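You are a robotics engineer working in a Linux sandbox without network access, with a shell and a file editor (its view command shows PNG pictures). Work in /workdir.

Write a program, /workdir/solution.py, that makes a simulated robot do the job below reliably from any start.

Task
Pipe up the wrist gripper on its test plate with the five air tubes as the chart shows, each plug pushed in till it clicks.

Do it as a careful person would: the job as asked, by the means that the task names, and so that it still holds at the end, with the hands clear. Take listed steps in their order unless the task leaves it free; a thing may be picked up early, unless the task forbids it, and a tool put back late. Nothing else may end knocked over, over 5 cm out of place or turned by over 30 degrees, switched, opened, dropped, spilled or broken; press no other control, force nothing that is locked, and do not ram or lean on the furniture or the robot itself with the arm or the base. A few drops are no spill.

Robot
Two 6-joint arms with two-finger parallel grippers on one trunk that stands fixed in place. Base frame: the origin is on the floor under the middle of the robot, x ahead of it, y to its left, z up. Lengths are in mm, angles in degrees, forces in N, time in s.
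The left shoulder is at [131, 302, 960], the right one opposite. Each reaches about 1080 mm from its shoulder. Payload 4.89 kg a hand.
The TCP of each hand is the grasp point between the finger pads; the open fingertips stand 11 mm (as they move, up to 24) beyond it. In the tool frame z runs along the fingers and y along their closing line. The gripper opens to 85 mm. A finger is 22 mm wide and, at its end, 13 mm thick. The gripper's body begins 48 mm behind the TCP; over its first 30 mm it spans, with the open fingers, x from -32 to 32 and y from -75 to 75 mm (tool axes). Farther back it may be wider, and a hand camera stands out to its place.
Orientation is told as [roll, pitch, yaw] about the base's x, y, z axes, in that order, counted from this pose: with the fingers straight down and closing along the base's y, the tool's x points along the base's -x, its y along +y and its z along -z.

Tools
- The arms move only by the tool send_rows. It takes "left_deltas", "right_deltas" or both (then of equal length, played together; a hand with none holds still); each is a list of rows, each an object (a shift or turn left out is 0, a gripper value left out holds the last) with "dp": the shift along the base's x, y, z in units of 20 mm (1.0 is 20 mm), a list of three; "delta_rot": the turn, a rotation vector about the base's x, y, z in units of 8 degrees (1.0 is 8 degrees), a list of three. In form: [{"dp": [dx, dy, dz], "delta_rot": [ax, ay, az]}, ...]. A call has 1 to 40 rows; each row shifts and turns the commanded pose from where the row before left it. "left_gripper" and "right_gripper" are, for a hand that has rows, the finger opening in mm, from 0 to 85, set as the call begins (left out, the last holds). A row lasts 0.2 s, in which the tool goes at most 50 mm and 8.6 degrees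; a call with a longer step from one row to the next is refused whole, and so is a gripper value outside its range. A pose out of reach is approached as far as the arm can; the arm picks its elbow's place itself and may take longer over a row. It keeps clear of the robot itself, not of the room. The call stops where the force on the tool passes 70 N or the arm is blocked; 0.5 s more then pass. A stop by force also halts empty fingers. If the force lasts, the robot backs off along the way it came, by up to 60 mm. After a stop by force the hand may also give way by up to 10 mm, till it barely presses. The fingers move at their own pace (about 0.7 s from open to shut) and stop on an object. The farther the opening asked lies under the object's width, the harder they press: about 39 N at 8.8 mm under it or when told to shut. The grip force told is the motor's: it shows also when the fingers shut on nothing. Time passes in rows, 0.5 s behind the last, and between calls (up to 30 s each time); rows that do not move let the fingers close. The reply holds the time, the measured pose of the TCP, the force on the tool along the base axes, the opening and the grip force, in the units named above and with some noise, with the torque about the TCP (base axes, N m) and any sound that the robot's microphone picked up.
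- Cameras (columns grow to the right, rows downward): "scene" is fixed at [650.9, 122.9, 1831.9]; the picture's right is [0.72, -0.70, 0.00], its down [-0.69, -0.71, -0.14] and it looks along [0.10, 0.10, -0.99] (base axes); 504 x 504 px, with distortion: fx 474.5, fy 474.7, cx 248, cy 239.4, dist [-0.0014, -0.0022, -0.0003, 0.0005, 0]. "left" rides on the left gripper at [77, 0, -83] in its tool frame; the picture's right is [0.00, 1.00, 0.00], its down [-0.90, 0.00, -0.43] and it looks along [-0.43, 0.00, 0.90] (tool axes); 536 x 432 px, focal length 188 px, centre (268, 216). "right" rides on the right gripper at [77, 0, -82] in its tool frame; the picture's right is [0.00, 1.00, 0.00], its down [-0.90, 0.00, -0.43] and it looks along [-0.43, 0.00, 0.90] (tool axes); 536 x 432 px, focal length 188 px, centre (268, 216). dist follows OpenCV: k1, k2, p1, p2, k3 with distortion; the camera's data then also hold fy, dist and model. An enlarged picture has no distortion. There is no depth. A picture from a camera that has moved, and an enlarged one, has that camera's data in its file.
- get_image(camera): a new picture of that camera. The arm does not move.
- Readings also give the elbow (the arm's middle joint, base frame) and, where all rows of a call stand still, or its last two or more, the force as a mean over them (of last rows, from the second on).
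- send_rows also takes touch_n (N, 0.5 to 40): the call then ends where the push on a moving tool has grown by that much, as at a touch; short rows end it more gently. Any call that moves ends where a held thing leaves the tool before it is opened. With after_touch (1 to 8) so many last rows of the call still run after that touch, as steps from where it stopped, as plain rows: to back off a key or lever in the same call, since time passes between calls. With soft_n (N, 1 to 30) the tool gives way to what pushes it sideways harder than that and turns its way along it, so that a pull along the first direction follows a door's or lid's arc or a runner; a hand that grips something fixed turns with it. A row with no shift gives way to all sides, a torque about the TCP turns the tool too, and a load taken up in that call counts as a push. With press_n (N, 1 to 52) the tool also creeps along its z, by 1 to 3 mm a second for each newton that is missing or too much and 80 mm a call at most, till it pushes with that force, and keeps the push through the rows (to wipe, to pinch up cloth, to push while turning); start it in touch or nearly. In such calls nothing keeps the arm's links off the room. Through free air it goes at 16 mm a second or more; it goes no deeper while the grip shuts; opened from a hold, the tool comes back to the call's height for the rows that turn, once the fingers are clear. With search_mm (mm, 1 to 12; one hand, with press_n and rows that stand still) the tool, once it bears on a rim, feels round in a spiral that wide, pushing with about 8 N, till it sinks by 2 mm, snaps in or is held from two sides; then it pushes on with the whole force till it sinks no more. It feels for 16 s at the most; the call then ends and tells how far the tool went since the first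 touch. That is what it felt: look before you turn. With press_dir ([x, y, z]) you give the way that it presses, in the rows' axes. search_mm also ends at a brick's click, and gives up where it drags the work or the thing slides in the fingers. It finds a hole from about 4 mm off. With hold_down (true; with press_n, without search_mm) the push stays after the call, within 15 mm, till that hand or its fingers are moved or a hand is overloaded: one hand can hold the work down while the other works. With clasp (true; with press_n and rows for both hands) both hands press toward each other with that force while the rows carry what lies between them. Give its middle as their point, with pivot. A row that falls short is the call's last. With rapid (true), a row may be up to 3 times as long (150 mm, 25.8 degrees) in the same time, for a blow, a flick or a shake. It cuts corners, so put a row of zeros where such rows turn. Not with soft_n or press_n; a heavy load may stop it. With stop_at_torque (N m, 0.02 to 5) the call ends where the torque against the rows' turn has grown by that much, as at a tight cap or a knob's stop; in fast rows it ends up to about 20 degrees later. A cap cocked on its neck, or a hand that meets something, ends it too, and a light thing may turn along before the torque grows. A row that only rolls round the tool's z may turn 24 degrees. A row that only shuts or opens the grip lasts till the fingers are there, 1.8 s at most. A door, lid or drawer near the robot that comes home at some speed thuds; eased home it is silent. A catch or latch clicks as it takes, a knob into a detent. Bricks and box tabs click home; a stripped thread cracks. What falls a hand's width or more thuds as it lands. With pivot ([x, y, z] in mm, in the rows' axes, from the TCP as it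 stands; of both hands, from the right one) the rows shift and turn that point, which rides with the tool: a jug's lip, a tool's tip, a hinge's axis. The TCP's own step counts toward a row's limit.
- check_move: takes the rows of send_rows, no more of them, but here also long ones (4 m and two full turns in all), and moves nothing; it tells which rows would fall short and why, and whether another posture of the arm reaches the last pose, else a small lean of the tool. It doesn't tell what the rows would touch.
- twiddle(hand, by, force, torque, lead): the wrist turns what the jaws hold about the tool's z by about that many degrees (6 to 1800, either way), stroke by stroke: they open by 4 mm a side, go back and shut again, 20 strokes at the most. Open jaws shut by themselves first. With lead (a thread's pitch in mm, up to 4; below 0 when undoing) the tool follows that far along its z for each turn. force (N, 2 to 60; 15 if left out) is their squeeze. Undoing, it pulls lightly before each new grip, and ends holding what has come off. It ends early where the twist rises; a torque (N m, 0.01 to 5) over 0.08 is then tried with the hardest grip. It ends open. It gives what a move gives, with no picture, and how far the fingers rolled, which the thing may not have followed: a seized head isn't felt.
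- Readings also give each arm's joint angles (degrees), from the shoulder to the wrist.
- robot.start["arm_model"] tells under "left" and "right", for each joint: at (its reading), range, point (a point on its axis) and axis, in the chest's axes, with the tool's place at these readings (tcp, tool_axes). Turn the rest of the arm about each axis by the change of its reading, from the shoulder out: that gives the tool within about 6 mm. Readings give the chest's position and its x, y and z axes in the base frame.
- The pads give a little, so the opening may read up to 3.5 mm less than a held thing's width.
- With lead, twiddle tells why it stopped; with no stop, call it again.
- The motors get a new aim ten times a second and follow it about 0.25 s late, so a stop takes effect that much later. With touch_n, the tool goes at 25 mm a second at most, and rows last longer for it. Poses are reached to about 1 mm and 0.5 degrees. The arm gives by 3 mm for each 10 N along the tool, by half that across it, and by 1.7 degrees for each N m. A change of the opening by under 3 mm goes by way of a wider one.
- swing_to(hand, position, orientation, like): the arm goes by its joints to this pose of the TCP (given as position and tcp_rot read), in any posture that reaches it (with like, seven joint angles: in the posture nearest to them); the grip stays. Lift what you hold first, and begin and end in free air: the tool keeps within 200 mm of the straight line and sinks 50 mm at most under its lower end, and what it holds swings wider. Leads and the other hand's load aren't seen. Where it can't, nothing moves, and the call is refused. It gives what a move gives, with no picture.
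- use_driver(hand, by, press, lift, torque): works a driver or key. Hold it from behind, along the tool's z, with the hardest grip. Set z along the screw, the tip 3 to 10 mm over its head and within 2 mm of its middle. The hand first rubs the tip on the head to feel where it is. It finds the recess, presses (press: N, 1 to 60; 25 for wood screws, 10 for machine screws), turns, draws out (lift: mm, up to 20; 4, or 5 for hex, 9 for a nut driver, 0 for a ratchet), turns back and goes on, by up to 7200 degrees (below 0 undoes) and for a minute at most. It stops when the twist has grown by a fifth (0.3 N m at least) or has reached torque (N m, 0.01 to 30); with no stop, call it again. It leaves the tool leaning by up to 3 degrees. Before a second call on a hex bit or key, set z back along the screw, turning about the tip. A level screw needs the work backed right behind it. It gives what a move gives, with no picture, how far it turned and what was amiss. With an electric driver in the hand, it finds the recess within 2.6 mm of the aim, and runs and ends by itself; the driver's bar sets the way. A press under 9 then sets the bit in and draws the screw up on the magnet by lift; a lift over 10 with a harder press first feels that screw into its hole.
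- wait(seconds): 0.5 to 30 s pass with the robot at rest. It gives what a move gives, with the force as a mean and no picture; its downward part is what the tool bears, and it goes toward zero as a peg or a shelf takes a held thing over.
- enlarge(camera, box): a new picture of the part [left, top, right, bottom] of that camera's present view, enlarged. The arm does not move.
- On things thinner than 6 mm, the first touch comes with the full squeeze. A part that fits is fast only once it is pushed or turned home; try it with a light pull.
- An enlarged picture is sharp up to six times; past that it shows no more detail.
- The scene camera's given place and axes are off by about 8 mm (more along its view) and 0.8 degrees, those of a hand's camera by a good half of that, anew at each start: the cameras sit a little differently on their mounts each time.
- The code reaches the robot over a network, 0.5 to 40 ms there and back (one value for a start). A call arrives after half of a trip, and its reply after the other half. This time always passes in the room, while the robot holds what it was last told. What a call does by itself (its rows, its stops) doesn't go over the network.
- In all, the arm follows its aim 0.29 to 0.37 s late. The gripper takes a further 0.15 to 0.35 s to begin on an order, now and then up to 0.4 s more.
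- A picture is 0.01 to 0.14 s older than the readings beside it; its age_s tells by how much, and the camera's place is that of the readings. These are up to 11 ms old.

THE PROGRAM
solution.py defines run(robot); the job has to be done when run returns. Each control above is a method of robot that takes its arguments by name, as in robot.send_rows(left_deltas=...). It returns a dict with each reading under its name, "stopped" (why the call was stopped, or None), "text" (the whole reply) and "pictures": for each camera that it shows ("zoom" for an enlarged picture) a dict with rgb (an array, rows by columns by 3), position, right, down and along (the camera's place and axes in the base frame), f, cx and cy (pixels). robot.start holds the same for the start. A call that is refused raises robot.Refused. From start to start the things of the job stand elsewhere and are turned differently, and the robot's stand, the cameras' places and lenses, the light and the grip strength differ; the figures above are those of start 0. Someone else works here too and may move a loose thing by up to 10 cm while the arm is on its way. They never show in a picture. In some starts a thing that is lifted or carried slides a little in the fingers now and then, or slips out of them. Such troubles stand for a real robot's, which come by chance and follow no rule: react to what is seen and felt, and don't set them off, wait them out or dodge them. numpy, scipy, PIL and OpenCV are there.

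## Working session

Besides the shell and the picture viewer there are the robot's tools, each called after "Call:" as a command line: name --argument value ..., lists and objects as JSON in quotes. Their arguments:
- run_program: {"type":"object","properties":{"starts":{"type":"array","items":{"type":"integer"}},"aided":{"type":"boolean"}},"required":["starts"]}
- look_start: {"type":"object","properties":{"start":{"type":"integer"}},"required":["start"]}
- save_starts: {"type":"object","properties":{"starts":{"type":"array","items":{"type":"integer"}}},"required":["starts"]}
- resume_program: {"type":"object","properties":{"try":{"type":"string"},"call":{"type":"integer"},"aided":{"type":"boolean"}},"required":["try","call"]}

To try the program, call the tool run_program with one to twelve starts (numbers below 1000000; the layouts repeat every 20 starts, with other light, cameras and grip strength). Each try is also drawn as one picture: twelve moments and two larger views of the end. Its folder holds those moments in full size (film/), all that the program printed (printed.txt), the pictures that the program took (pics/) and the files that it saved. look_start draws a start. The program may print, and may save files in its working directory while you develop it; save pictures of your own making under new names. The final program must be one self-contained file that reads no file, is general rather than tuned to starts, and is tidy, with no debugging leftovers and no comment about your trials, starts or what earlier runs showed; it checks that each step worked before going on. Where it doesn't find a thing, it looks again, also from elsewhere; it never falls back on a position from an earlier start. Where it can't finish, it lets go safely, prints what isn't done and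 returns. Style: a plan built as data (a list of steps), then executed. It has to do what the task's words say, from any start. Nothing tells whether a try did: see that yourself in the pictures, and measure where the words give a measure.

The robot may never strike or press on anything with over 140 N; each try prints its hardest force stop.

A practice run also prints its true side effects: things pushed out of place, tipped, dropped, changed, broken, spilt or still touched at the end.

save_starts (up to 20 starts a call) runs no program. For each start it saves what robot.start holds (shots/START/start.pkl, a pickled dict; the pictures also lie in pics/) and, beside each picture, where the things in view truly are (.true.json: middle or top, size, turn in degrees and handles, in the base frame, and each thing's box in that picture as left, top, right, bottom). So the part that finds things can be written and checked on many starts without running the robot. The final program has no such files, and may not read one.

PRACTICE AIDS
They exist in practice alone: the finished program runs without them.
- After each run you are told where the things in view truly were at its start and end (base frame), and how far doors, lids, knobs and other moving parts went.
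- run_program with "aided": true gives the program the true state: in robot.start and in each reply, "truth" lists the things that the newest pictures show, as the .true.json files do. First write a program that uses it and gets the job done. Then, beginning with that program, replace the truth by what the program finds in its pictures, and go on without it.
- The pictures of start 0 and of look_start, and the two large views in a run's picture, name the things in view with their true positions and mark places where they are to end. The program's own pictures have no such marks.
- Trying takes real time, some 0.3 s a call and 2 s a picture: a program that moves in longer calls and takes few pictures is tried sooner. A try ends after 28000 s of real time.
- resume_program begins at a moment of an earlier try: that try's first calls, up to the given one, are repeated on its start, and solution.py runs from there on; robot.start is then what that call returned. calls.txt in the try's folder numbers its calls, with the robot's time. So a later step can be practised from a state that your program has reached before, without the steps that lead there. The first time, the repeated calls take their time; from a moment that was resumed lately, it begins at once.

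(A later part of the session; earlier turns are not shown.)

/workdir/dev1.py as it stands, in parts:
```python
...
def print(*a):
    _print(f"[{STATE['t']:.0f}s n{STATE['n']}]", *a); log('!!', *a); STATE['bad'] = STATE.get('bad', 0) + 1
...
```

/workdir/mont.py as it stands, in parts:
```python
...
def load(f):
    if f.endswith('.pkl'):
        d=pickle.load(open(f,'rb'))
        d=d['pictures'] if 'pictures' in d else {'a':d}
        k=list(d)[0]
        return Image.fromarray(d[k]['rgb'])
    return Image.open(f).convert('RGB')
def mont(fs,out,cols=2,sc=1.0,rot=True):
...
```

Call:
run_program --starts '[331,351,371,391,340,360,330,350,343,325,326,341]'

```text
start 331: the program ran to its end; ended at 1348 s after 806 calls; force stops 0; side effects: none; picture: runs/048_start331/film.png
truly, at the start (base frame, mm): blue air tube middle [882.0, 504.0, 743.0]; blue tube plug middle [965.0, 532.0, 747.0], turned -76.0 degrees; blue tube plug middle [974.0, 495.0, 747.0], turned -76.0 degrees; red air tube middle [776.0, 456.0, 743.0]; red tube plug middle [901.0, 478.0, 747.0], turned -89.0 degrees; red tube plug middle [900.0, 440.0, 747.0], turned -92.0 degrees; yellow air tube middle [832.0, 428.0, 744.0]; yellow tube plug middle [954.0, 401.0, 747.0], turned -111.0 degrees; yellow tube plug middle [939.0, 361.0, 747.0], turned -116.0 degrees; green air tube middle [668.0, -58.0, 743.0]; green tube plug middle [774.0, 18.0, 747.0], turned -63.0 degrees; green tube plug middle [791.0, -16.0, 747.0], turned -63.0 degrees; black air tube middle [796.0, -44.0, 743.0]; black tube plug middle [928.0, -23.0, 747.0], turned -88.0 degrees; black tube plug middle [929.0, -61.0, 747.0], turned -88.0 degrees; white element middle [725.0, -265.0, 776.0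], turned -90.0 degrees
truly, at the end (base frame, mm): blue air tube middle [813.0, 252.0, 820.0]; blue tube plug middle [892.0, 228.0, 840.0], turned -91.0 degrees; blue tube plug middle [892.0, 286.0, 840.0], turned -90.0 degrees; red air tube middle [759.0, 192.0, 784.0]; red tube plug middle [808.0, 134.0, 773.0], turned -90.0 degrees; red tube plug middle [892.0, 190.0, 840.0], turned -90.0 degrees; yellow air tube middle [760.0, 173.0, 779.0]; yellow tube plug middle [891.0, 152.0, 840.0], turned -89.0 degrees; yellow tube plug middle [808.0, 92.0, 773.0], turned -90.0 degrees; green air tube middle [746.0, 128.0, 773.0]; green tube plug middle [808.0, 226.0, 773.0], turned -90.0 degrees; green tube plug middle [892.0, 114.0, 840.0], turned -90.0 degrees; black air tube middle [736.0, 149.0, 775.0]; black tube plug middle [808.0, 268.0, 773.0], turned -90.0 degrees; black tube plug middle [892.0, 76.0, 840.0], turned -90.0 degrees; star knob middle [745.0, -380.0, 887.0], turned -90.0 degrees
Taking the red tube: the hand does not get at the plug.
Taking the yellow tube: the fingers met something on the way down.
Taking the yellow tube: the hand does not get at the plug.
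Taking the yellow tube: the fingers met something on the way down.
The red tube to A: no red plug could be taken.

start 351: the program ran to its end; ended at 1778 s after 1157 calls; force stops 1, the hardest at 84 N; side effects: none; picture: runs/048_start351/film.png
truly, at the start (base frame, mm): blue air tube middle [882.0, 504.0, 743.0]; blue tube plug middle [965.0, 532.0, 747.0], turned -76.0 degrees; blue tube plug middle [974.0, 495.0, 747.0], turned -76.0 degrees; red air tube middle [776.0, 456.0, 743.0]; red tube plug middle [901.0, 478.0, 747.0], turned -89.0 degrees; red tube plug middle [900.0, 440.0, 747.0], turned -92.0 degrees; yellow air tube middle [832.0, 428.0, 744.0]; yellow tube plug middle [954.0, 401.0, 747.0], turned -111.0 degrees; yellow tube plug middle [939.0, 361.0, 747.0], turned -116.0 degrees; green air tube middle [668.0, -58.0, 743.0]; green tube plug middle [774.0, 18.0, 747.0], turned -63.0 degrees; green tube plug middle [791.0, -16.0, 747.0], turned -63.0 degrees; black air tube middle [796.0, -44.0, 743.0]; black tube plug middle [928.0, -23.0, 747.0], turned -88.0 degrees; black tube plug middle [929.0, -61.0, 747.0], turned -88.0 degrees; white element middle [725.0, -265.0, 776.0], turned -90.0 degrees
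truly, at the end (base frame, mm): blue air tube middle [813.0, 252.0, 821.0]; blue tube plug middle [892.0, 228.0, 840.0], turned -90.0 degrees; blue tube plug middle [892.0, 286.0, 840.0], turned -90.0 degrees; red air tube middle [764.0, 199.0, 783.0]; red tube plug middle [808.0, 134.0, 773.0], turned -90.0 degrees; red tube plug middle [892.0, 190.0, 840.0], turned 95.0 degrees; yellow air tube middle [764.0, 177.0, 776.0]; yellow tube plug middle [891.0, 152.0, 840.0], turned -90.0 degrees; yellow tube plug middle [807.0, 92.0, 773.0], turned -90.0 degrees; green air tube middle [754.0, 132.0, 784.0]; green tube plug middle [807.0, 225.0, 773.0], turned -89.0 degrees; green tube plug middle [891.0, 114.0, 840.0], turned -91.0 degrees; black air tube middle [779.0, 199.0, 787.0]; black tube plug middle [892.0, 76.0, 840.0], turned 90.0 degrees; black tube plug middle [807.0, 268.0, 773.0], turned 90.0 degrees; star knob middle [745.0, -380.0, 887.0], turned -90.0 degrees
Taking the yellow tube: the fingers met something on the way down.
Taking the yellow tube: the fingers met something on the way down.
Taking the red tube: the fingers met something on the way down.
Taking the red tube: the fingers met something on the way down.
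Taking the red tube: the fingers met something on the way down.
Taking the red tube: the fingers met something on the way down.
Taking the red tube: the fingers met something on the way down.
Taking the red tube: the fingers met something on the way down.
Taking the red tube: the fingers met something on the way down.
Taking the red tube: the fingers shut to 5.5 mm.
Taking the red tube: the fingers met something on the way down.
Taking the red tube: the fingers met something on the way down.
The red tube to A: no red plug could be taken.
The red tube to RIGHT GRIP: the plug is not in its port.
Taking the red tube: the tube is no longer there.
Taking the red tube: the fingers met something on the way down.
Taking the red tube: the tube is no longer there.
Taking the red tube: the fingers met something on the way down.
Taking the red tube: the fingers met something on the way down.
Taking the red tube: the fingers met something on the way down.
Taking the red tube: the fingers shut to 0.2 mm.
Taking the red tube: the fingers shut to 0.0 mm.
Taking the red tube: the fingers met something on the way down.
Taking the red tube: the fingers shut to 0.0 mm.
Taking the red tube: the fingers shut to 0.0 mm.
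The red tube to RIGHT GRIP: no red plug could be taken.

start 371: the program ran to its end; ended at 1036 s after 653 calls; force stops 0; side effects: none; picture: runs/048_start371/film.png
truly, at the start (base frame, mm): blue air tube middle [882.0, 504.0, 743.0]; blue tube plug middle [965.0, 532.0, 747.0], turned -76.0 degrees; blue tube plug middle [974.0, 495.0, 747.0], turned -76.0 degrees; red air tube middle [776.0, 456.0, 743.0]; red tube plug middle [901.0, 478.0, 747.0], turned -89.0 degrees; red tube plug middle [900.0, 440.0, 747.0], turned -92.0 degrees; yellow air tube middle [832.0, 428.0, 744.0]; yellow tube plug middle [954.0, 401.0, 747.0], turned -111.0 degrees; yellow tube plug middle [939.0, 361.0, 747.0], turned -116.0 degrees; green air tube middle [668.0, -58.0, 743.0]; green tube plug middle [774.0, 18.0, 747.0], turned -63.0 degrees; green tube plug middle [791.0, -16.0, 747.0], turned -63.0 degrees; black air tube middle [796.0, -44.0, 743.0]; black tube plug middle [928.0, -23.0, 747.0], turned -88.0 degrees; black tube plug middle [929.0, -61.0, 747.0], turned -88.0 degrees; white element middle [725.0, -265.0, 776.0], turned -90.0 degrees
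truly, at the end (base frame, mm): blue air tube middle [812.0, 252.0, 823.0]; blue tube plug middle [892.0, 228.0, 840.0], turned -91.0 degrees; blue tube plug middle [892.0, 286.0, 840.0], turned -90.0 degrees; red air tube middle [764.0, 219.0, 780.0]; red tube plug middle [892.0, 190.0, 840.0], turned -90.0 degrees; red tube plug middle [808.0, 134.0, 773.0], turned -90.0 degrees; yellow air tube middle [760.0, 104.0, 833.0]; yellow tube plug middle [892.0, 152.0, 840.0], turned -90.0 degrees; yellow tube plug middle [808.0, 92.0, 773.0], turned -90.0 degrees; green air tube middle [742.0, 129.0, 783.0]; green tube plug middle [808.0, 226.0, 773.0], turned -90.0 degrees; green tube plug middle [892.0, 114.0, 840.0], turned -90.0 degrees; black air tube middle [744.0, 138.0, 779.0]; black tube plug middle [808.0, 268.0, 773.0], turned 90.0 degrees; black tube plug middle [892.0, 76.0, 840.0], turned -90.0 degrees; star knob middle [745.0, -380.0, 887.0], turned -90.0 degrees
Taking the red tube: the hand does not get at the plug.
Taking the red tube: the fingers met something on the way down.
Taking the red tube: the fingers met something on the way down.
Taking the red tube: the fingers met something on the way down.

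start 391: the program ran to its end; ended at 1218 s after 738 calls; force stops 0; side effects: none; picture: runs/048_start391/film.png
truly, at the start (base frame, mm): blue air tube middle [882.0, 504.0, 743.0]; blue tube plug middle [965.0, 532.0, 747.0], turned -76.0 degrees; blue tube plug middle [974.0, 495.0, 747.0], turned -76.0 degrees; red air tube middle [776.0, 456.0, 743.0]; red tube plug middle [901.0, 478.0, 747.0], turned -89.0 degrees; red tube plug middle [900.0, 440.0, 747.0], turned -92.0 degrees; yellow air tube middle [832.0, 428.0, 744.0]; yellow tube plug middle [954.0, 401.0, 747.0], turned -111.0 degrees; yellow tube plug middle [939.0, 361.0, 747.0], turned -116.0 degrees; green air tube middle [668.0, -58.0, 743.0]; green tube plug middle [774.0, 18.0, 747.0], turned -63.0 degrees; green tube plug middle [791.0, -16.0, 747.0], turned -63.0 degrees; black air tube middle [796.0, -44.0, 743.0]; black tube plug middle [928.0, -23.0, 747.0], turned -88.0 degrees; black tube plug middle [929.0, -61.0, 747.0], turned -88.0 degrees; white element middle [725.0, -265.0, 776.0], turned -90.0 degrees
truly, at the end (base frame, mm): blue air tube middle [811.0, 252.0, 826.0]; blue tube plug middle [892.0, 228.0, 840.0], turned -91.0 degrees; blue tube plug middle [892.0, 286.0, 840.0], turned -90.0 degrees; red air tube middle [777.0, 219.0, 784.0]; red tube plug middle [808.0, 134.0, 773.0], turned -90.0 degrees; red tube plug middle [892.0, 190.0, 840.0], turned -90.0 degrees; yellow air tube middle [782.0, 188.0, 773.0]; yellow tube plug middle [892.0, 152.0, 840.0], turned -90.0 degrees; yellow tube plug middle [808.0, 92.0, 773.0], turned -90.0 degrees; green air tube middle [744.0, 131.0, 776.0]; green tube plug middle [808.0, 226.0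, 773.0], turned -90.0 degrees; green tube plug middle [892.0, 114.0, 840.0], turned -90.0 degrees; black air tube middle [737.0, 140.0, 776.0]; black tube plug middle [808.0, 268.0, 773.0], turned -90.0 degrees; black tube plug middle [892.0, 76.0, 840.0], turned -90.0 degrees; star knob middle [745.0, -380.0, 887.0], turned -90.0 degrees
Taking the red tube: the fingers met something on the way down.
Taking the red tube: the fingers met something on the way down.
Taking the red tube: the fingers met something on the way down.
The black tube to D: the plug slipped out of the fingers.

start 340: the program ran to its end; ended at 739 s after 442 calls; force stops 0; side effects: none; picture: runs/048_start340/film.png
truly, at the start (base frame, mm): blue air tube middle [731.0, 520.0, 743.0]; blue tube plug middle [818.0, 548.0, 747.0], turned -84.0 degrees; blue tube plug middle [822.0, 510.0, 747.0], turned -84.0 degrees; red air tube middle [863.0, 475.0, 743.0]; red tube plug middle [988.0, 495.0, 747.0], turned -90.0 degrees; red tube plug middle [988.0, 457.0, 747.0], turned -90.0 degrees; yellow air tube middle [725.0, 432.0, 743.0]; yellow tube plug middle [847.0, 403.0, 747.0], turned -112.0 degrees; yellow tube plug middle [833.0, 368.0, 747.0], turned -112.0 degrees; green air tube middle [860.0, -14.0, 745.0]; green tube plug middle [981.0, 20.0, 747.0], turned -87.0 degrees; green tube plug middle [995.0, -23.0, 747.0], turned -87.0 degrees; black air tube middle [878.0, -55.0, 744.0]; black tube plug middle [1011.0, -96.0, 747.0], turned -114.0 degrees; black tube plug middle [986.0, -129.0, 747.0], turned -109.0 degrees; star knob middle [745.0, -380.0, 887.0], turned -90.0 degrees
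truly, at the end (base frame, mm): blue air tube middle [812.0, 253.0, 823.0]; blue tube plug middle [892.0, 228.0, 840.0], turned -90.0 degrees; blue tube plug middle [892.0, 286.0, 840.0], turned -90.0 degrees; red air tube middle [755.0, 208.0, 777.0]; red tube plug middle [892.0, 190.0, 840.0], turned -90.0 degrees; red tube plug middle [808.0, 134.0, 773.0], turned -90.0 degrees; yellow air tube middle [755.0, 168.0, 775.0]; yellow tube plug middle [892.0, 152.0, 840.0], turned -90.0 degrees; yellow tube plug middle [808.0, 92.0, 773.0], turned -90.0 degrees; green air tube middle [741.0, 152.0, 774.0]; green tube plug middle [808.0, 226.0, 773.0], turned -90.0 degrees; green tube plug middle [892.0, 114.0, 840.0], turned -90.0 degrees; black air tube middle [753.0, 128.0, 788.0]; black tube plug middle [808.0, 268.0, 773.0], turned -90.0 degrees; black tube plug middle [892.0, 76.0, 840.0], turned -90.0 degrees; star knob middle [745.0, -380.0, 887.0], turned -90.0 degrees
Taking the green tube: the fingers met something on the way down.

start 360: the program ran to its end; ended at 684 s after 415 calls; force stops 0; side effects: none; picture: runs/048_start360/film.png
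truly, at the start (base frame, mm): blue air tube middle [732.0, 520.0, 743.0]; blue tube plug middle [818.0, 548.0, 747.0], turned -84.0 degrees; blue tube plug middle [822.0, 510.0, 747.0], turned -84.0 degrees; red air tube middle [864.0, 475.0, 743.0]; red tube plug middle [988.0, 495.0, 747.0], turned -90.0 degrees; red tube plug middle [988.0, 457.0, 747.0], turned -90.0 degrees; yellow air tube middle [725.0, 432.0, 743.0]; yellow tube plug middle [847.0, 403.0, 747.0], turned -112.0 degrees; yellow tube plug middle [833.0, 367.0, 747.0], turned -112.0 degrees; green air tube middle [860.0, -14.0, 745.0]; green tube plug middle [981.0, 19.0, 747.0], turned -87.0 degrees; green tube plug middle [995.0, -24.0, 747.0], turned -87.0 degrees; black air tube middle [878.0, -56.0, 744.0]; black tube plug middle [1011.0, -96.0, 747.0], turned -114.0 degrees; black tube plug middle [986.0, -130.0, 747.0], turned -109.0 degrees; star knob middle [745.0, -380.0, 887.0], turned -90.0 degrees
truly, at the end (base frame, mm): blue air tube middle [813.0, 253.0, 820.0]; blue tube plug middle [892.0, 228.0, 840.0], turned -90.0 degrees; blue tube plug middle [892.0, 286.0, 840.0], turned -90.0 degrees; red air tube middle [755.0, 208.0, 776.0]; red tube plug middle [892.0, 190.0, 840.0], turned -90.0 degrees; red tube plug middle [808.0, 134.0, 773.0], turned -90.0 degrees; yellow air tube middle [754.0, 167.0, 776.0]; yellow tube plug middle [892.0, 152.0, 840.0], turned -90.0 degrees; yellow tube plug middle [808.0, 92.0, 773.0], turned -90.0 degrees; green air tube middle [741.0, 164.0, 775.0]; green tube plug middle [808.0, 226.0, 773.0], turned -90.0 degrees; green tube plug middle [892.0, 114.0, 840.0], turned -90.0 degrees; black air tube middle [747.0, 133.0, 783.0];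 black tube plug middle [808.0, 268.0, 773.0], turned -90.0 degrees; black tube plug middle [892.0, 76.0, 840.0], turned -90.0 degrees; star knob middle [745.0, -380.0, 887.0], turned -90.0 degrees

start 330: the program ran to its end; ended at 706 s after 439 calls; force stops 0; side effects: none; picture: runs/048_start330/film.png
truly, at the start (base frame, mm): blue air tube middle [692.0, 520.0, 743.0]; blue tube plug middle [780.0, 543.0, 747.0], turned -87.0 degrees; blue tube plug middle [781.0, 505.0, 747.0], turned -87.0 degrees; red air tube middle [770.0, 451.0, 743.0]; red tube plug middle [892.0, 479.0, 747.0], turned -86.0 degrees; red tube plug middle [895.0, 441.0, 747.0], turned -86.0 degrees; yellow air tube middle [883.0, 350.0, 743.0]; yellow tube plug middle [1001.0, 361.0, 747.0], turned -81.0 degrees; yellow tube plug middle [1007.0, 324.0, 747.0], turned -81.0 degrees; green air tube middle [644.0, 162.0, 743.0]; green tube plug middle [766.0, 117.0, 747.0], turned -118.0 degrees; green tube plug middle [748.0, 83.0, 747.0], turned -118.0 degrees; black air tube middle [838.0, -43.0, 743.0]; black tube plug middle [973.0, -58.0, 747.0], turned -105.0 degrees; black tube plug middle [964.0, -95.0, 747.0], turned -105.0 degrees; white element middle [725.0, -265.0, 776.0], turned -90.0 degrees
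truly, at the end (base frame, mm): blue air tube middle [812.0, 253.0, 823.0]; blue tube plug middle [892.0, 228.0, 840.0], turned -90.0 degrees; blue tube plug middle [892.0, 286.0, 840.0], turned -90.0 degrees; red air tube middle [754.0, 207.0, 777.0]; red tube plug middle [892.0, 190.0, 840.0], turned -90.0 degrees; red tube plug middle [808.0, 134.0, 773.0], turned -90.0 degrees; yellow air tube middle [773.0, 188.0, 774.0]; yellow tube plug middle [892.0, 152.0, 840.0], turned -90.0 degrees; yellow tube plug middle [808.0, 92.0, 773.0], turned -90.0 degrees; green air tube middle [744.0, 131.0, 776.0]; green tube plug middle [808.0, 226.0, 773.0], turned -90.0 degrees; green tube plug middle [892.0, 114.0, 840.0], turned -90.0 degrees; black air tube middle [739.0, 143.0, 776.0]; black tube plug middle [808.0, 268.0, 773.0], turned -90.0 degrees; black tube plug middle [892.0, 76.0, 840.0], turned -90.0 degrees; star knob middle [745.0, -380.0, 887.0], turned -90.0 degrees

start 350: the program ran to its end; ended at 681 s after 427 calls; force stops 0; side effects: none; picture: runs/048_start350/film.png
truly, at the start (base frame, mm): blue air tube middle [692.0, 520.0, 743.0]; blue tube plug middle [780.0, 543.0, 747.0], turned -87.0 degrees; blue tube plug middle [781.0, 505.0, 747.0], turned -87.0 degrees; red air tube middle [770.0, 451.0, 743.0]; red tube plug middle [892.0, 479.0, 747.0], turned -86.0 degrees; red tube plug middle [895.0, 441.0, 747.0], turned -86.0 degrees; yellow air tube middle [883.0, 350.0, 743.0]; yellow tube plug middle [1001.0, 361.0, 747.0], turned -81.0 degrees; yellow tube plug middle [1007.0, 324.0, 747.0], turned -81.0 degrees; green air tube middle [644.0, 162.0, 743.0]; green tube plug middle [766.0, 117.0, 747.0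], turned -118.0 degrees; green tube plug middle [748.0, 83.0, 747.0], turned -118.0 degrees; black air tube middle [838.0, -43.0, 743.0]; black tube plug middle [973.0, -58.0, 747.0], turned -105.0 degrees; black tube plug middle [964.0, -95.0, 747.0], turned -105.0 degrees; white element middle [725.0, -265.0, 776.0], turned -90.0 degrees
truly, at the end (base frame, mm): blue air tube middle [812.0, 252.0, 822.0]; blue tube plug middle [892.0, 228.0, 840.0], turned -90.0 degrees; blue tube plug middle [892.0, 286.0, 840.0], turned -90.0 degrees; red air tube middle [754.0, 207.0, 777.0]; red tube plug middle [892.0, 190.0, 840.0], turned -90.0 degrees; red tube plug middle [808.0, 134.0, 773.0], turned -90.0 degrees; yellow air tube middle [774.0, 188.0, 774.0]; yellow tube plug middle [892.0, 152.0, 840.0], turned -90.0 degrees; yellow tube plug middle [808.0, 92.0, 773.0], turned -90.0 degrees; green air tube middle [744.0, 130.0, 776.0]; green tube plug middle [808.0, 226.0, 773.0], turned -90.0 degrees; green tube plug middle [892.0, 114.0, 840.0], turned -90.0 degrees; black air tube middle [739.0, 143.0, 776.0]; black tube plug middle [808.0, 268.0, 773.0], turned -90.0 degrees; black tube plug middle [892.0, 76.0, 840.0], turned -90.0 degrees; star knob middle [745.0, -380.0, 887.0], turned -90.0 degrees

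start 343: the program ran to its end; ended at 665 s after 412 calls; force stops 0; side effects: none; picture: runs/048_start343/film.png
truly, at the start (base frame, mm): blue air tube middle [882.0, 494.0, 743.0]; blue tube plug middle [969.0, 469.0, 747.0], turned -118.0 degrees; blue tube plug middle [951.0, 436.0, 747.0], turned -118.0 degrees; red air tube middle [844.0, 409.0, 743.0]; red tube plug middle [959.0, 388.0, 747.0], turned -92.0 degrees; red tube plug middle [958.0, 350.0, 747.0], turned -92.0 degrees; yellow air tube middle [708.0, 354.0, 743.0]; yellow tube plug middle [828.0, 393.0, 747.0], turned -80.0 degrees; yellow tube plug middle [834.0, 355.0, 747.0], turned -80.0 degrees; green air tube middle [682.0, -86.0, 743.0]; green tube plug middle [783.0, -4.0, 747.0], turned -59.0 degrees; green tube plug middle [803.0, -37.0, 747.0], turned -59.0 degrees; black air tube middle [806.0, -193.0, 743.0]; black tube plug middle [910.0, -114.0, 747.0], turned -62.0 degrees; black tube plug middle [928.0, -148.0, 747.0], turned -62.0 degrees; white element middle [725.0, -265.0, 776.0], turned -90.0 degrees
truly, at the end (base frame, mm): blue air tube middle [812.0, 253.0, 823.0]; blue tube plug middle [892.0, 228.0, 840.0], turned -90.0 degrees; blue tube plug middle [892.0, 286.0, 840.0], turned -90.0 degrees; red air tube middle [769.0, 224.0, 778.0]; red tube plug middle [892.0, 190.0, 840.0], turned -90.0 degrees; red tube plug middle [808.0, 134.0, 773.0], turned -90.0 degrees; yellow air tube middle [752.0, 162.0, 774.0]; yellow tube plug middle [892.0, 152.0, 840.0], turned -90.0 degrees; yellow tube plug middle [808.0, 92.0, 773.0], turned -90.0 degrees; green air tube middle [744.0, 131.0, 776.0]; green tube plug middle [808.0, 226.0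, 773.0], turned -90.0 degrees; green tube plug middle [892.0, 114.0, 840.0], turned -90.0 degrees; black air tube middle [736.0, 147.0, 774.0]; black tube plug middle [808.0, 268.0, 773.0], turned -90.0 degrees; black tube plug middle [892.0, 76.0, 840.0], turned -90.0 degrees; star knob middle [745.0, -380.0, 887.0], turned -90.0 degrees

start 325: the program ran to its end; ended at 758 s after 468 calls; force stops 0; side effects: none; picture: runs/048_start325/film.png
truly, at the start (base frame, mm): blue air tube middle [799.0, 549.0, 743.0]; blue tube plug middle [889.0, 561.0, 747.0], turned -95.0 degrees; blue tube plug middle [885.0, 523.0, 747.0], turned -95.0 degrees; red air tube middle [834.0, 391.0, 743.0]; red tube plug middle [959.0, 405.0, 747.0], turned -93.0 degrees; red tube plug middle [957.0, 367.0, 747.0], turned -93.0 degrees; yellow air tube middle [699.0, 327.0, 743.0]; yellow tube plug middle [808.0, 389.0, 747.0], turned -67.0 degrees; yellow tube plug middle [822.0, 354.0, 747.0], turned -69.0 degrees; green air tube middle [665.0, 33.0, 743.0]; green tube plug middle [794.0, 14.0, 747.0], turned -107.0 degrees; green tube plug middle [783.0, -23.0, 747.0], turned -107.0 degrees; black air tube middle [877.0, -166.0, 743.0]; black tube plug middle [994.0, -98.0, 747.0], turned -68.0 degrees; black tube plug middle [1009.0, -133.0, 747.0], turned -68.0 degrees; white element middle [725.0, -265.0, 776.0], turned -90.0 degrees
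truly, at the end (base frame, mm): blue air tube middle [811.0, 253.0, 824.0]; blue tube plug middle [891.0, 228.0, 840.0], turned -90.0 degrees; blue tube plug middle [892.0, 286.0, 840.0], turned -90.0 degrees; red air tube middle [773.0, 226.0, 779.0]; red tube plug middle [892.0, 190.0, 840.0], turned -90.0 degrees; red tube plug middle [808.0, 134.0, 773.0], turned -90.0 degrees; yellow air tube middle [743.0, 137.0, 776.0]; yellow tube plug middle [892.0, 152.0, 840.0], turned -90.0 degrees; yellow tube plug middle [808.0, 92.0, 773.0], turned -90.0 degrees; green air tube middle [742.0, 131.0, 781.0]; green tube plug middle [808.0, 226.0, 773.0], turned -90.0 degrees; green tube plug middle [892.0, 114.0, 840.0], turned -90.0 degrees; black air tube middle [739.0, 143.0, 775.0]; black tube plug middle [808.0, 268.0, 773.0], turned -90.0 degrees; black tube plug middle [892.0, 76.0, 840.0], turned -90.0 degrees; star knob middle [745.0, -380.0, 887.0], turned -90.0 degrees

start 326: the program ran to its end; ended at 800 s after 515 calls; force stops 0; side effects: none; picture: runs/048_start326/film.png
truly, at the start (base frame, mm): blue air tube middle [885.0, 565.0, 743.0]; blue tube plug middle [975.0, 577.0, 747.0], turned -95.0 degrees; blue tube plug middle [972.0, 539.0, 747.0], turned -95.0 degrees; red air tube middle [855.0, 511.0, 743.0]; red tube plug middle [977.0, 478.0, 747.0], turned -114.0 degrees; red tube plug middle [961.0, 443.0, 747.0], turned -114.0 degrees; yellow air tube middle [718.0, 415.0, 743.0]; yellow tube plug middle [841.0, 442.0, 747.0], turned -86.0 degrees; yellow tube plug middle [843.0, 404.0, 747.0], turned -86.0 degrees; green air tube middle [635.0, 178.0, 742.0]; green tube plug middle [762.0, 148.0, 747.0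], turned -112.0 degrees; green tube plug middle [748.0, 112.0, 747.0], turned -112.0 degrees; black air tube middle [895.0, -92.0, 743.0]; black tube plug middle [1015.0, -29.0, 747.0], turned -70.0 degrees; black tube plug middle [1028.0, -64.0, 747.0], turned -70.0 degrees; white element middle [725.0, -215.0, 776.0], turned -90.0 degrees
truly, at the end (base frame, mm): blue air tube middle [812.0, 303.0, 821.0]; blue tube plug middle [892.0, 278.0, 840.0], turned -91.0 degrees; blue tube plug middle [892.0, 336.0, 840.0], turned -90.0 degrees; red air tube middle [756.0, 260.0, 777.0]; red tube plug middle [892.0, 240.0, 840.0], turned -90.0 degrees; red tube plug middle [808.0, 184.0, 773.0], turned -90.0 degrees; yellow air tube middle [755.0, 218.0, 775.0]; yellow tube plug middle [892.0, 202.0, 840.0], turned -90.0 degrees; yellow tube plug middle [808.0, 142.0, 773.0], turned -90.0 degrees; green air tube middle [744.0, 181.0, 776.0]; green tube plug middle [808.0, 276.0, 773.0], turned -90.0 degrees; green tube plug middle [892.0, 164.0, 840.0], turned -90.0 degrees; black air tube middle [739.0, 193.0, 775.0]; black tube plug middle [808.0, 318.0, 773.0], turned -90.0 degrees; black tube plug middle [892.0, 126.0, 840.0], turned -90.0 degrees; star knob middle [745.0, -330.0, 887.0], turned -90.0 degrees
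Taking the green tube: the fingers met something on the way down.
Taking the green tube: the fingers met something on the way down.
Taking the green tube: the fingers met something on the way down.
Taking the green tube: the fingers met something on the way down.
Taking the green tube: the fingers met something on the way down.
Taking the green tube: the hand does not get at the plug.

start 341: the program ran to its end; ended at 646 s after 414 calls; force stops 0; side effects: none; picture: runs/048_start341/film.png
truly, at the start (base frame, mm): blue air tube middle [913.0, 427.0, 743.0]; blue tube plug middle [1004.0, 435.0, 747.0], turned -97.0 degrees; blue tube plug middle [999.0, 397.0, 747.0], turned -97.0 degrees; red air tube middle [773.0, 419.0, 743.0]; red tube plug middle [888.0, 472.0, 747.0], turned -73.0 degrees; red tube plug middle [897.0, 435.0, 747.0], turned -82.0 degrees; yellow air tube middle [763.0, 366.0, 744.0]; yellow tube plug middle [887.0, 379.0, 747.0], turned -88.0 degrees; yellow tube plug middle [888.0, 352.0, 747.0], turned -90.0 degrees; green air tube middle [658.0, 48.0, 744.0]; green tube plug middle [777.0, -8.0, 747.0], turned -124.0 degrees; green tube plug middle [755.0, -37.0, 747.0], turned -122.0 degrees; black air tube middle [714.0, -4.0, 743.0]; black tube plug middle [835.0, -68.0, 747.0], turned -128.0 degrees; black tube plug middle [810.0, -97.0, 747.0], turned -120.0 degrees; knurled collet nut middle [680.0, 704.0, 753.0], turned 180.0 degrees
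truly, at the end (base frame, mm): blue air tube middle [813.0, 253.0, 820.0]; blue tube plug middle [892.0, 228.0, 840.0], turned -90.0 degrees; blue tube plug middle [892.0, 286.0, 840.0], turned -90.0 degrees; red air tube middle [754.0, 208.0, 777.0]; red tube plug middle [892.0, 190.0, 840.0], turned -90.0 degrees; red tube plug middle [808.0, 134.0, 773.0], turned -90.0 degrees; yellow air tube middle [753.0, 166.0, 776.0]; yellow tube plug middle [892.0, 152.0, 840.0], turned -90.0 degrees; yellow tube plug middle [808.0, 92.0, 773.0], turned -90.0 degrees; green air tube middle [744.0, 130.0, 777.0]; green tube plug middle [808.0, 226.0, 773.0], turned -90.0 degrees; green tube plug middle [892.0, 114.0, 840.0], turned -90.0 degrees; black air tube middle [739.0, 143.0, 775.0]; black tube plug middle [808.0, 268.0, 773.0], turned -90.0 degrees; black tube plug middle [892.0, 76.0, 840.0], turned -90.0 degrees; star knob middle [745.0, -380.0, 887.0], turned -90.0 degrees
Taking the yellow tube: the hand does not get at the plug.
```

View /workdir/runs/048_start351/film.png

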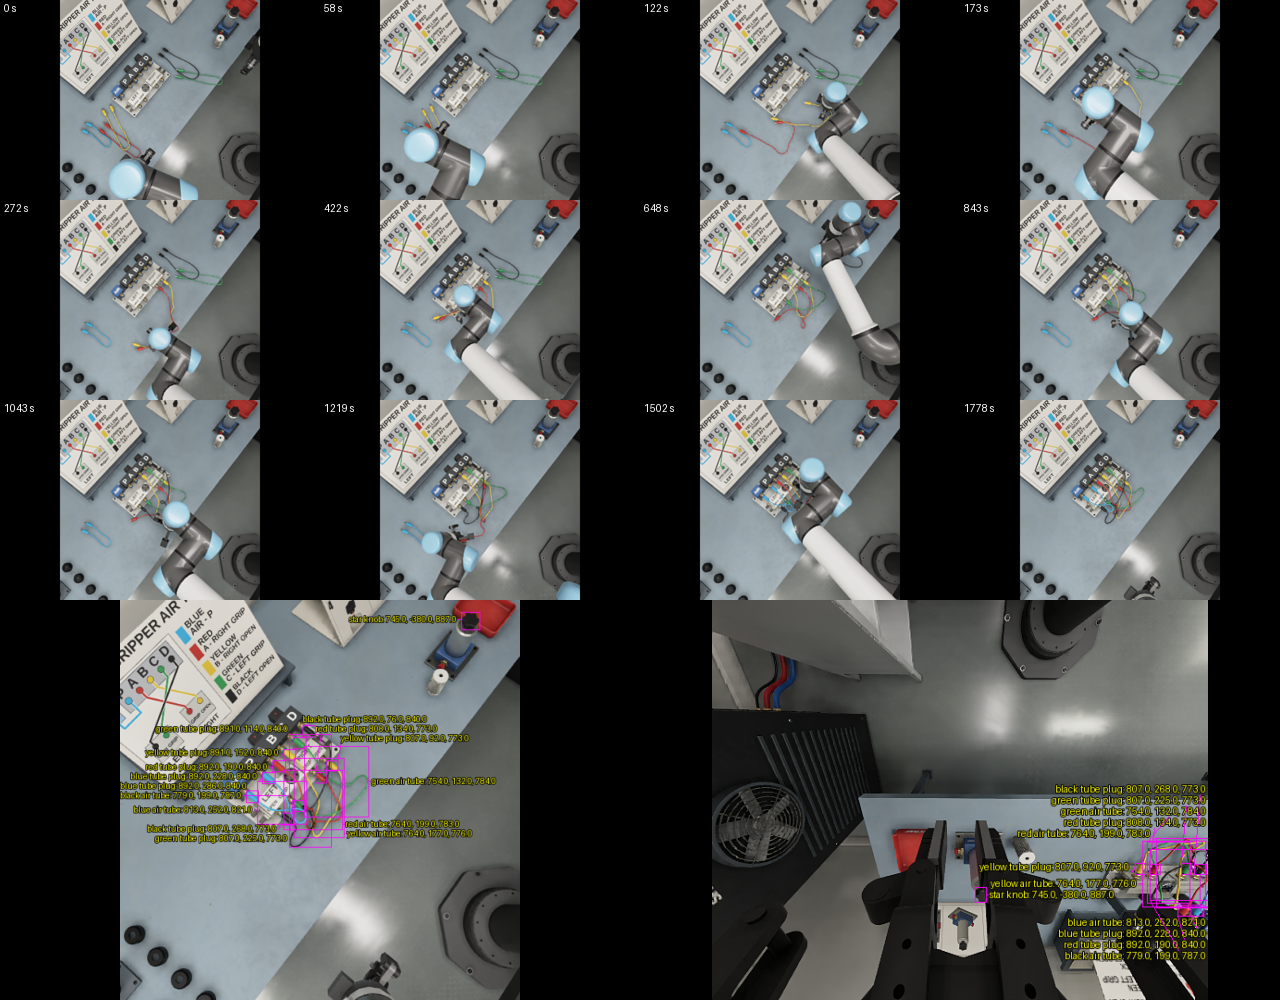

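```bash
cd /workdir && cat dev1.py && cat lg.sh && cat dv.py && cat mk.sh && ls -d runs/*start{11,31,51,71,91,111,131,151,171,191,211,231,251,271,291} 2>/dev/null; grep -v -E "send_rows$|enlarge$" runs/048_start351/calls.txt | head -20
```

```text
# ---------------- development wrapper
import pickle, time
np.set_printoptions(precision=1, suppress=True, linewidth=200)
FORCE = False
DROPS = 0
MISSES = 0
TUGS = 1
MAXT, MAXBAD, GIVEUP = 1900, 12, True
STATE = {'n': 0, 'truth': [], 't': 0}
_print = print
LOG = open('log.txt', 'w')
def log(*a): _print(*a, file=LOG, flush=True)
class Abort(BaseException): pass
def print(*a):
    _print(f"[{STATE['t']:.0f}s n{STATE['n']}]", *a); log('!!', *a); STATE['bad'] = STATE.get('bad', 0) + 1
def true_plugs(frame, colour, yaw=None):
    out = []
    for t in STATE['truth']:
        if t['name'] == colour + ' tube plug':
            y = t['yaw'] + 90 - turn_vector(frame.axes)[2]
            if yaw is not None and abs((y - yaw + 180) % 360 - 180) > 90: y += 180
            p = Plug(frame.axes.T @ (np.array(t['centre'], float) - frame.origin), (y + 180) % 360 - 180, t['tilt'] - 90)
            p.front = p.at(8); out.append(p)
    return out
def save(kind, **data):
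    STATE['n'] += 1
    def pack(v):
        if isinstance(v, View): return dict(rgb=v.rgb.astype(np.uint8), f=v.f, cx=v.centre[0], cy=v.centre[1], position=v.position, axes=v.axes, bench=v.bench_colour)
        if isinstance(v, Plug): return dict(front=v.front, yaw=v.yaw, pitch=v.pitch)
        if isinstance(v, list): return [pack(x) for x in v]
        return v
    job = STATE['job']
    data['truth'] = {c: pack(true_plugs(job.frame, c)) for c in COLOURS}
    data['entered'] = dict(job.entered)
    pickle.dump({k: pack(v) for k, v in data.items()}, open(f"{STATE['n']:03d}_{kind}.pkl", 'wb'))
    return STATE['n']
def fmt(p): return 'None' if p is None else f'({p.front[0]:.1f},{p.front[1]:.1f},{p.front[2]:.1f}) y{p.yaw:.0f} p{p.pitch:.1f}'
def short(ps): return ' '.join(f'({p.front[0]:.0f},{p.front[1]:.0f},{p.front[2]:.0f},y{p.yaw:.0f}' + (f',s{p.score:.2f})' if p.score else ')') for p in ps)
class Spy:
    def __init__(s, robot): s.r = robot; s.start = robot.start; s.Refused = robot.Refused; STATE['calls'] = 0
    def __getattr__(s, name):
        def call(**kw):
            rep = getattr(s.r, name)(**kw); STATE['calls'] += 1
            if 'truth' in rep and rep.get('pictures'): STATE['truth'] = rep['truth']
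            if 't' in rep: STATE['t'] = rep['t']
            if rep.get('stopped'): log('      STOP', STATE['t'], 'call', STATE['calls'], rep['stopped'][:110])
            for line in rep['text'].split('\n'):
                if 'heard' in line and 'snap' not in line: log('      ', line)
            return rep
        return call
def hook(cls, name):
    def deco(f):
        old = getattr(cls, name); setattr(cls, name, lambda *a, **k: f(old, *a, **k))
    return deco
def ghook(name):
    def deco(f):
        old = globals()[name]; globals()[name] = lambda *a, **k: f(old, *a, **k)
    return deco
@hook(Job, '__init__')
def _(old, s, robot): STATE['job'] = s; old(s, robot)
@hook(Job, 'calibrate_right')
def _(old, s):
    old(s); log('rig', s.frame.origin, turn_vector(s.frame.axes), 'mounts', s.left.mount, s.right.mount, s.left.bench_colour, s.right.bench_colour, 't', STATE['t'])
    pickle.dump((s.frame.origin, s.frame.axes, s.left.mount, s.right.mount, s.left.bench_colour, s.right.bench_colour), open('calib.pkl', 'wb'))
@hook(Job, 'connect')
def _(old, s, colour, port):
    STATE['colour'] = colour; log(colour, port, 't', STATE['t'], 'call', STATE['calls'])
    try: old(s, colour, port)
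    except Trouble as e:
        if 'could be taken' in str(e) and GIVEUP: print(colour, port, e); raise Abort
        raise
@hook(Job, 'loose_plugs')
def _(old, s, view, colour):
    if STATE.get('quiet'): return old(s, view, colour)
    if STATE['t'] > MAXT or STATE.get('bad', 0) > MAXBAD: raise Abort
    est = old(s, view, colour); n = save('over', view=view, colour=colour, ests=est)
    tr = [p for p in true_plugs(s.frame, colour) if all(np.linalg.norm(p.front - PORTS[k]) > 20 for k in s.entered)]
    log('  ', n, 'over', short(est), '| true', short(tr))
    return est
@hook(Job, 'measure')
def _(old, s, views, plug, colour):
    est = old(s, views, plug, colour)
    tr = min(true_plugs(s.frame, colour, (est or plug).yaw), key=lambda p: np.linalg.norm(p.front - plug.front), default=None)
    n = save('close', views=views, colour=colour, plug=plug, est=est, true=tr)
    log('  ', n, 'close', fmt(est), '| true', fmt(tr), 'crowd %.3f' % clutter(views, est.at(HOLD), est.yaw, (-12, 13), (10, 28), np.min) if est else '')
    return est
@hook(Job, 'take')
def _(old, s, g, *a):
    try: old(s, g, *a)
    finally: log('      take', g.arm.name, 'lean', g.lean, 'at', g.position, 'err', g.arm.pose[0] - g.position, 'w', g.arm.width, 'slack %.1f' % g.slack)
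@ghook('raise_course')
def _(old, course, views, colour):
    r = old(course, views, colour); n = save('course', views=views, colour=colour, courses=[r])
    log('  ', n, 'course', colour, len(r), round(r[:, 2].max())); return r
@hook(Job, 'choose_pull')
def _(old, s, *a):
    p, g = old(s, *a)
    log('      pull', len(a[0]), p and f'{p.colour} {g.arm.name} cost {p.cost:.0f} {p.point} -> {p.goal[:2]} twist {p.twist:.0f} lift {p.lift} plug {short([p.plug])}'); return p, g
@hook(Job, 'covering_tubes')
def _(old, s, *a):
    r = old(s, *a)
    if r: log('      covering', list(r))
    return r
@hook(Job, 'courses_of')
def _(old, s, *a):
    STATE['quiet'] = True; r = old(s, *a); STATE['quiet'] = False
    return r
@hook(Job, 'drag')
def _(old, s, wanted, courses, *a):
    if wanted not in courses: log('      LANE', list(courses))
    return old(s, wanted, courses, *a)
@ghook('snagged_side')
def _(old, *a):
    r = old(*a)
    if r: log('      SNAG', r)
    elif FORCE and a[2] in ('green', 'black') and STATE['job'].mouth[2] == 0 and a[2] not in STATE.setdefault('forced', []):
        STATE['forced'].append(a[2]); log('      forced SNAG'); return -1
    return r
@ghook('fit_tube')
def _(old, view, colour, point, yaw):
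    r = old(view, colour, point, yaw)
    if point[0] == -18: return r
    n = save('tube', view=view, colour=colour, point=point, yaw=yaw); log('  ', n, 'tube', point, round(yaw), r); return r
@ghook('fit_held')
def _(old, held, view, colour):
    est, match = old(held, view, colour)
    job = STATE['job']; position, axes = job.left.pose; up = axes @ DOWN
    p = min(true_plugs(job.frame, colour), key=lambda p: np.linalg.norm(p.at(-8) - position - 18 * axes[:, 2]), default=None); tr = None
    if p is not None:
        tr = Plug(up.T @ (p.at(-8) - position), 0, p.pitch - np.degrees(np.arcsin(up[2, 0]))); tr.front = tr.at(8)
    n = save('held', view=view, colour=colour, held=held, true=tr, est=est, pose=job.left.pose, tag='', local=True)
    log('  ', n, 'held', fmt(held), '| est', fmt(est), '%.2f' % match, '| true', fmt(tr), 'w', job.left.width)
    return est, match
@hook(Arm, 'move')
def _(old, s, *a, **k):
    before = s.pose[0]; r = old(s, *a, **k)
    if k.get('step') in (1, 2) and k.get('rest') == 2: log('      push by %.1f to' % (s.pose[0] - before)[0], s.pose[0], 'F', s.force, 'clicks', s.clicks)
    if 'search_mm' in k: log('      search', s.pose[0], s.force, s.reply['text'].split(chr(10))[0][:200], '|', s.reply['stopped'])
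    if 'out of reach' in s.reply['text']: log('REACH', s.name, np.array(a[0]), s.pose[0])
    return r
@hook(Job, 'seat_gaps')
def _(old, s, ports):
    STATE['views'] = []; r = old(s, ports); n = save('seat', views=STATE['views'], colour='', ports=ports)
    log('  ', n, 'gaps', {k: None if v is None else round(float(v), 1) for k, v in r.items()}); return r
@hook(Arm, 'look')
def _(old, s, *a):
    v = old(s, *a); STATE.setdefault('views', []).append(v); del STATE['views'][:-2]; return v
@hook(Job, 'wide_pictures')
def _(old, s):
    skip = 2 if int(s.robot.start['right_position'][0]) % 3 == 0 else 0
    for i, p in enumerate(old(s)):
        if i >= skip:
            pickle.dump(p, open(f'wide{i}.pkl', 'wb')); log('wide', i); yield p
@hook(Job, 'bring')
def _(old, s, held, port):
    if 'plan' not in STATE:
        STATE['rng'] = rng = np.random.default_rng(int(abs(s.robot.start['left_position'][0] * 10 + s.robot.start['right_position'][1] * 1000)))
        STATE['plan'] = list(rng.choice(list(PORTS), DROPS, replace=False, p=np.array([1] * 4 + [2] * 6) / 16))
    if port in STATE['plan']:
        STATE['plan'].remove(port); STATE['drop'] = STATE['rng'].choice([1, 2, 3, 3, 3, 4, 5])
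    try: old(s, held, port)
    finally: STATE['drop'] = 0
@hook(Job, 'carry')
def _(old, s, position, *a, **k):
    if STATE.get('drop'):
        STATE['drop'] -= 1
        if not STATE['drop']:
            arm = s.left; arm.move(arm.aim[0] + STATE['rng'].uniform(0.2, 1) * (position - arm.aim[0]), step=15)
            log('      DROP at', arm.pose[0]); arm.grip(22); arm.grip(0)
    return old(s, position, *a, **k)
_hand_pose = Job.hand_pose
Job.hand_pose = staticmethod(lambda held, tip: _hand_pose(held, tip + STATE.get('bias', 0)))
@hook(Job, 'enter')
def _(old, s, held, colour, port):
    rng = STATE['rng']
    if 'misses' not in STATE: STATE['misses'] = list(rng.choice(list(PORTS), MISSES, replace=False))
    if port in STATE['misses']:
        STATE['misses'].remove(port)
        STATE['bias'] = np.array([(-3, 0, 3), (2.7, 0, -2.7), (0, 2.5, 1), (0, -2.5, -1)][rng.integers(4)], float); log('      BIAS', STATE['bias'])
    try: old(s, held, colour, port)
    finally: STATE['bias'] = 0
@hook(Job, 'plugs_on_rig')
def _(old, s, view, colour):
    r = old(s, view, colour); log('      STRAY', short(r)); return r
@hook(Job, 'attempt')
def _(old, s, what, action, *a):
    def traced(*a):
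        try: return action(*a)
        except Trouble: raise
        except Exception:
            import traceback; log('CRASH', traceback.format_exc()); raise
    return old(s, what, traced, *a)
@hook(Job, 'inspect')
def _(old, s):
    r = old(s)
    if TUGS and 'tugged' not in STATE:
        STATE['tugged'] = 1; r[str(STATE['rng'].choice(sorted(s.clicked)))] = 1.9
    return r
@hook(Job, 'press')
def _(old, s, port, gap):
    log('      PRESS', port, gap); return old(s, port, gap)
real_run = run
def run(robot):
    global FORCE
    t = time.time(); FORCE = FORCE and int(robot.start['left_position'][0]) % 3 == 0
    try: real_run(Spy(robot))
    except Abort: _print('ABORT')
    _print('clicked', len(STATE['job'].clicked), 'heard', STATE['job'].left.clicks, 'real', round(time.time() - t), 'cpu', round(time.process_time()))
grep -v "push by\|held\| tube \[\| course \|^rig" runs/$1*start$2/log.txt | grep -v "take left lean [05] at.*w 1[34]\|take.* w [23]\.[0-9]" | sed 's/-26.0//g; s/,-26,/,/g; s/stopped in row/row/; s/: the force on the tool changed.*//; s/  */ /g' | cut -c1-${3:-140}
from core import *
import pickle,glob,sys
from mont import mont
np.set_printoptions(precision=1,suppress=True,linewidth=200)
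def V(d): return View(d,d['position'],d['axes'],d['bench'])
def P(d): return None if d is None else Plug(np.array(d['front']),d['yaw'],d['pitch'])
def load(f): return pickle.load(open(f,'rb'))
def fmt(p): return 'None' if p is None else f'({p.front[0]:.1f},{p.front[1]:.1f},{p.front[2]:.1f}) y{p.yaw:.0f} p{p.pitch:.1f}'
def topview(v,xr=(-240,240),yr=(-420,500),res=1.2,z=-28,tag=''):
    pl=grid(np.arange(xr[1],xr[0],-res),np.arange(yr[1],yr[0],-res),[z])[:,:,0]
    im=np.ascontiguousarray(v.read(v.rgb,pl).astype(np.uint8));cv2.putText(im,tag,(2,12),0,0.4,(255,0,255));return im
def draw(v,plugs,circles=(BARREL,STEM),sc=1):
    im=cv2.resize(v.rgb.astype(np.uint8),None,fx=sc,fy=sc,interpolation=cv2.INTER_CUBIC)
    for p,col in zip(plugs,[(255,0,255),(255,255,255),(0,255,0),(255,128,0)]*9):
        if p is None: continue
        for c in circles:
            for u,w in v.project(p.front+outline(v,p,c,50)[0]@p.axes.T): cv2.circle(im,(int(round((u+.5)*sc-.5)),int(round((w+.5)*sc-.5))),0,col)
    return im
if __name__=='__main__':
    ims=[]
    for f in sys.argv[2:]:
        f=glob.glob(f'runs/{sys.argv[1]}*/{int(f):03d}_*.pkl')[0];d=load(f);tag=f.split('/')[-1]+' '+d['colour']
        if 'over' in f:
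            v=V(d['view']);y=v.position[1];ims.append(topview(v,yr=(y-320,y+320),tag=tag))
        else:
            for v in d.get('views') or [d['view']]:
                im=np.ascontiguousarray(draw(V(v),[P(d.get('est'))])[::-1,::-1]);cv2.putText(im,tag,(2,12),0,0.4,(255,0,255));ims.append(im)
    mont(ims,'v/a.png',3,1,rot=False)
cd /workdir; cat src/[a-e]_*.py > core.py; cat core.py $1 > solution.py; python3 -c "import solution"
runs/019_start31
runs/027_start51
runs/033_start151
runs/036_start171
runs/037_start191
runs/038_start211
```

```bash
cd /workdir && cat runs/048_start351/pics/004_zoom.json; cat mont.py; cat > ov.py <<'EOF'
import json,glob,sys,numpy as np,cv2
from PIL import Image
from mont import mont
# usage: ov.py RUN/START first last  -> top views of the overlook pictures
ims=[]
for a in sys.argv[1:]:
    r,rng=a.split(':');lo,hi=map(int,rng.split('-'))
    d=glob.glob('runs/'+r.replace('/','*start'))[0]
    for f in sorted(glob.glob(d+'/pics/*_zoom.json'),key=lambda f:int(f.split('/')[-1].split('_')[0])):
        n=int(f.split('/')[-1].split('_')[0])
        if not lo<=n<=hi: continue
        c=json.load(open(f));pos=np.array(c['position'])
        if pos[2]<1060 or abs(c['along'][2])<0.93: continue
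        rgb=np.array(Image.open(f[:-4]+'png').convert('RGB'));A=np.array([c[k] for k in('right','down','along')]).T
        res=1.6;xs=np.arange(1046,546,-res);ys=np.arange(pos[1]+320,pos[1]-320,-res)
        P=np.stack(np.meshgrid(xs,ys,[745.],indexing='ij'),-1)[:,:,0]
        l=(P-pos)@A;uv=np.array([c['cx'],c['cy']])+c['f']*l[...,:2]/l[...,2:]
        im=cv2.remap(rgb,uv.astype(np.float32),None,cv2.INTER_LINEAR);cv2.putText(im,f'{r} {n}',(2,14),0,0.5,(255,0,255));ims.append(im)
print(len(ims));mont(ims[:16],'v/a.png',4,1,rot=False)
EOF
python3 ov.py 048/351:30-300
```

```text
{"position": [617.1, 150.7, 1034.1], "right": [-0.0491, 0.9988, 0.0013], "down": [0.4919, 0.0231, 0.8704], "along": [0.8693, 0.0433, -0.4924], "f": 375.2, "cx": 268.0, "cy": 284.0, "age_s": 0.048}import sys,pickle
from PIL import Image, ImageDraw
def load(f):
    if f.endswith('.pkl'):
        d=pickle.load(open(f,'rb'))
        d=d['pictures'] if 'pictures' in d else {'a':d}
        k=list(d)[0]
        return Image.fromarray(d[k]['rgb'])
    return Image.open(f).convert('RGB')
def mont(fs,out,cols=2,sc=1.0,rot=True):
    ims=[]
    for f in fs:
        im=load(f) if isinstance(f,str) else Image.fromarray(f)
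        if rot and im.size==(536,432): im=im.rotate(180)
        im=im.resize((int(im.size[0]*sc),int(im.size[1]*sc)),Image.LANCZOS)
        if isinstance(f,str): ImageDraw.Draw(im).text((3,3),f.split('/')[-1],fill=(255,0,255))
        ims.append(im)
    w=max(i.size[0] for i in ims);h=max(i.size[1] for i in ims)
    W=Image.new('RGB',(w*cols,h*((len(ims)+cols-1)//cols)))
    for i,im in enumerate(ims): W.paste(im,((i%cols)*w,(i//cols)*h))
    W.save(out)
if __name__=='__main__':
    mont(sys.argv[4:],sys.argv[1],int(sys.argv[2]),float(sys.argv[3]))
0Traceback (most recent call last):
  File "/workdir/ov.py", line 19, in <module>
    print(len(ims));mont(ims[:16],'v/a.png',4,1,rot=False)
                    ~~~~^^^^^^^^^^^^^^^^^^^^^^^^^^^^^^^^^^
  File "/workdir/mont.py", line 18, in mont
    w=max(i.size[0] for i in ims);h=max(i.size[1] for i in ims)
ValueError: max() iterable argument is empty
```

```bash
cd /workdir && sed -i "s/abs(c\['along'\]\[2\])<0.93/abs(c['f']-282)>3/" ov.py && python3 ov.py 048/351:30-230
```

```text
17
```

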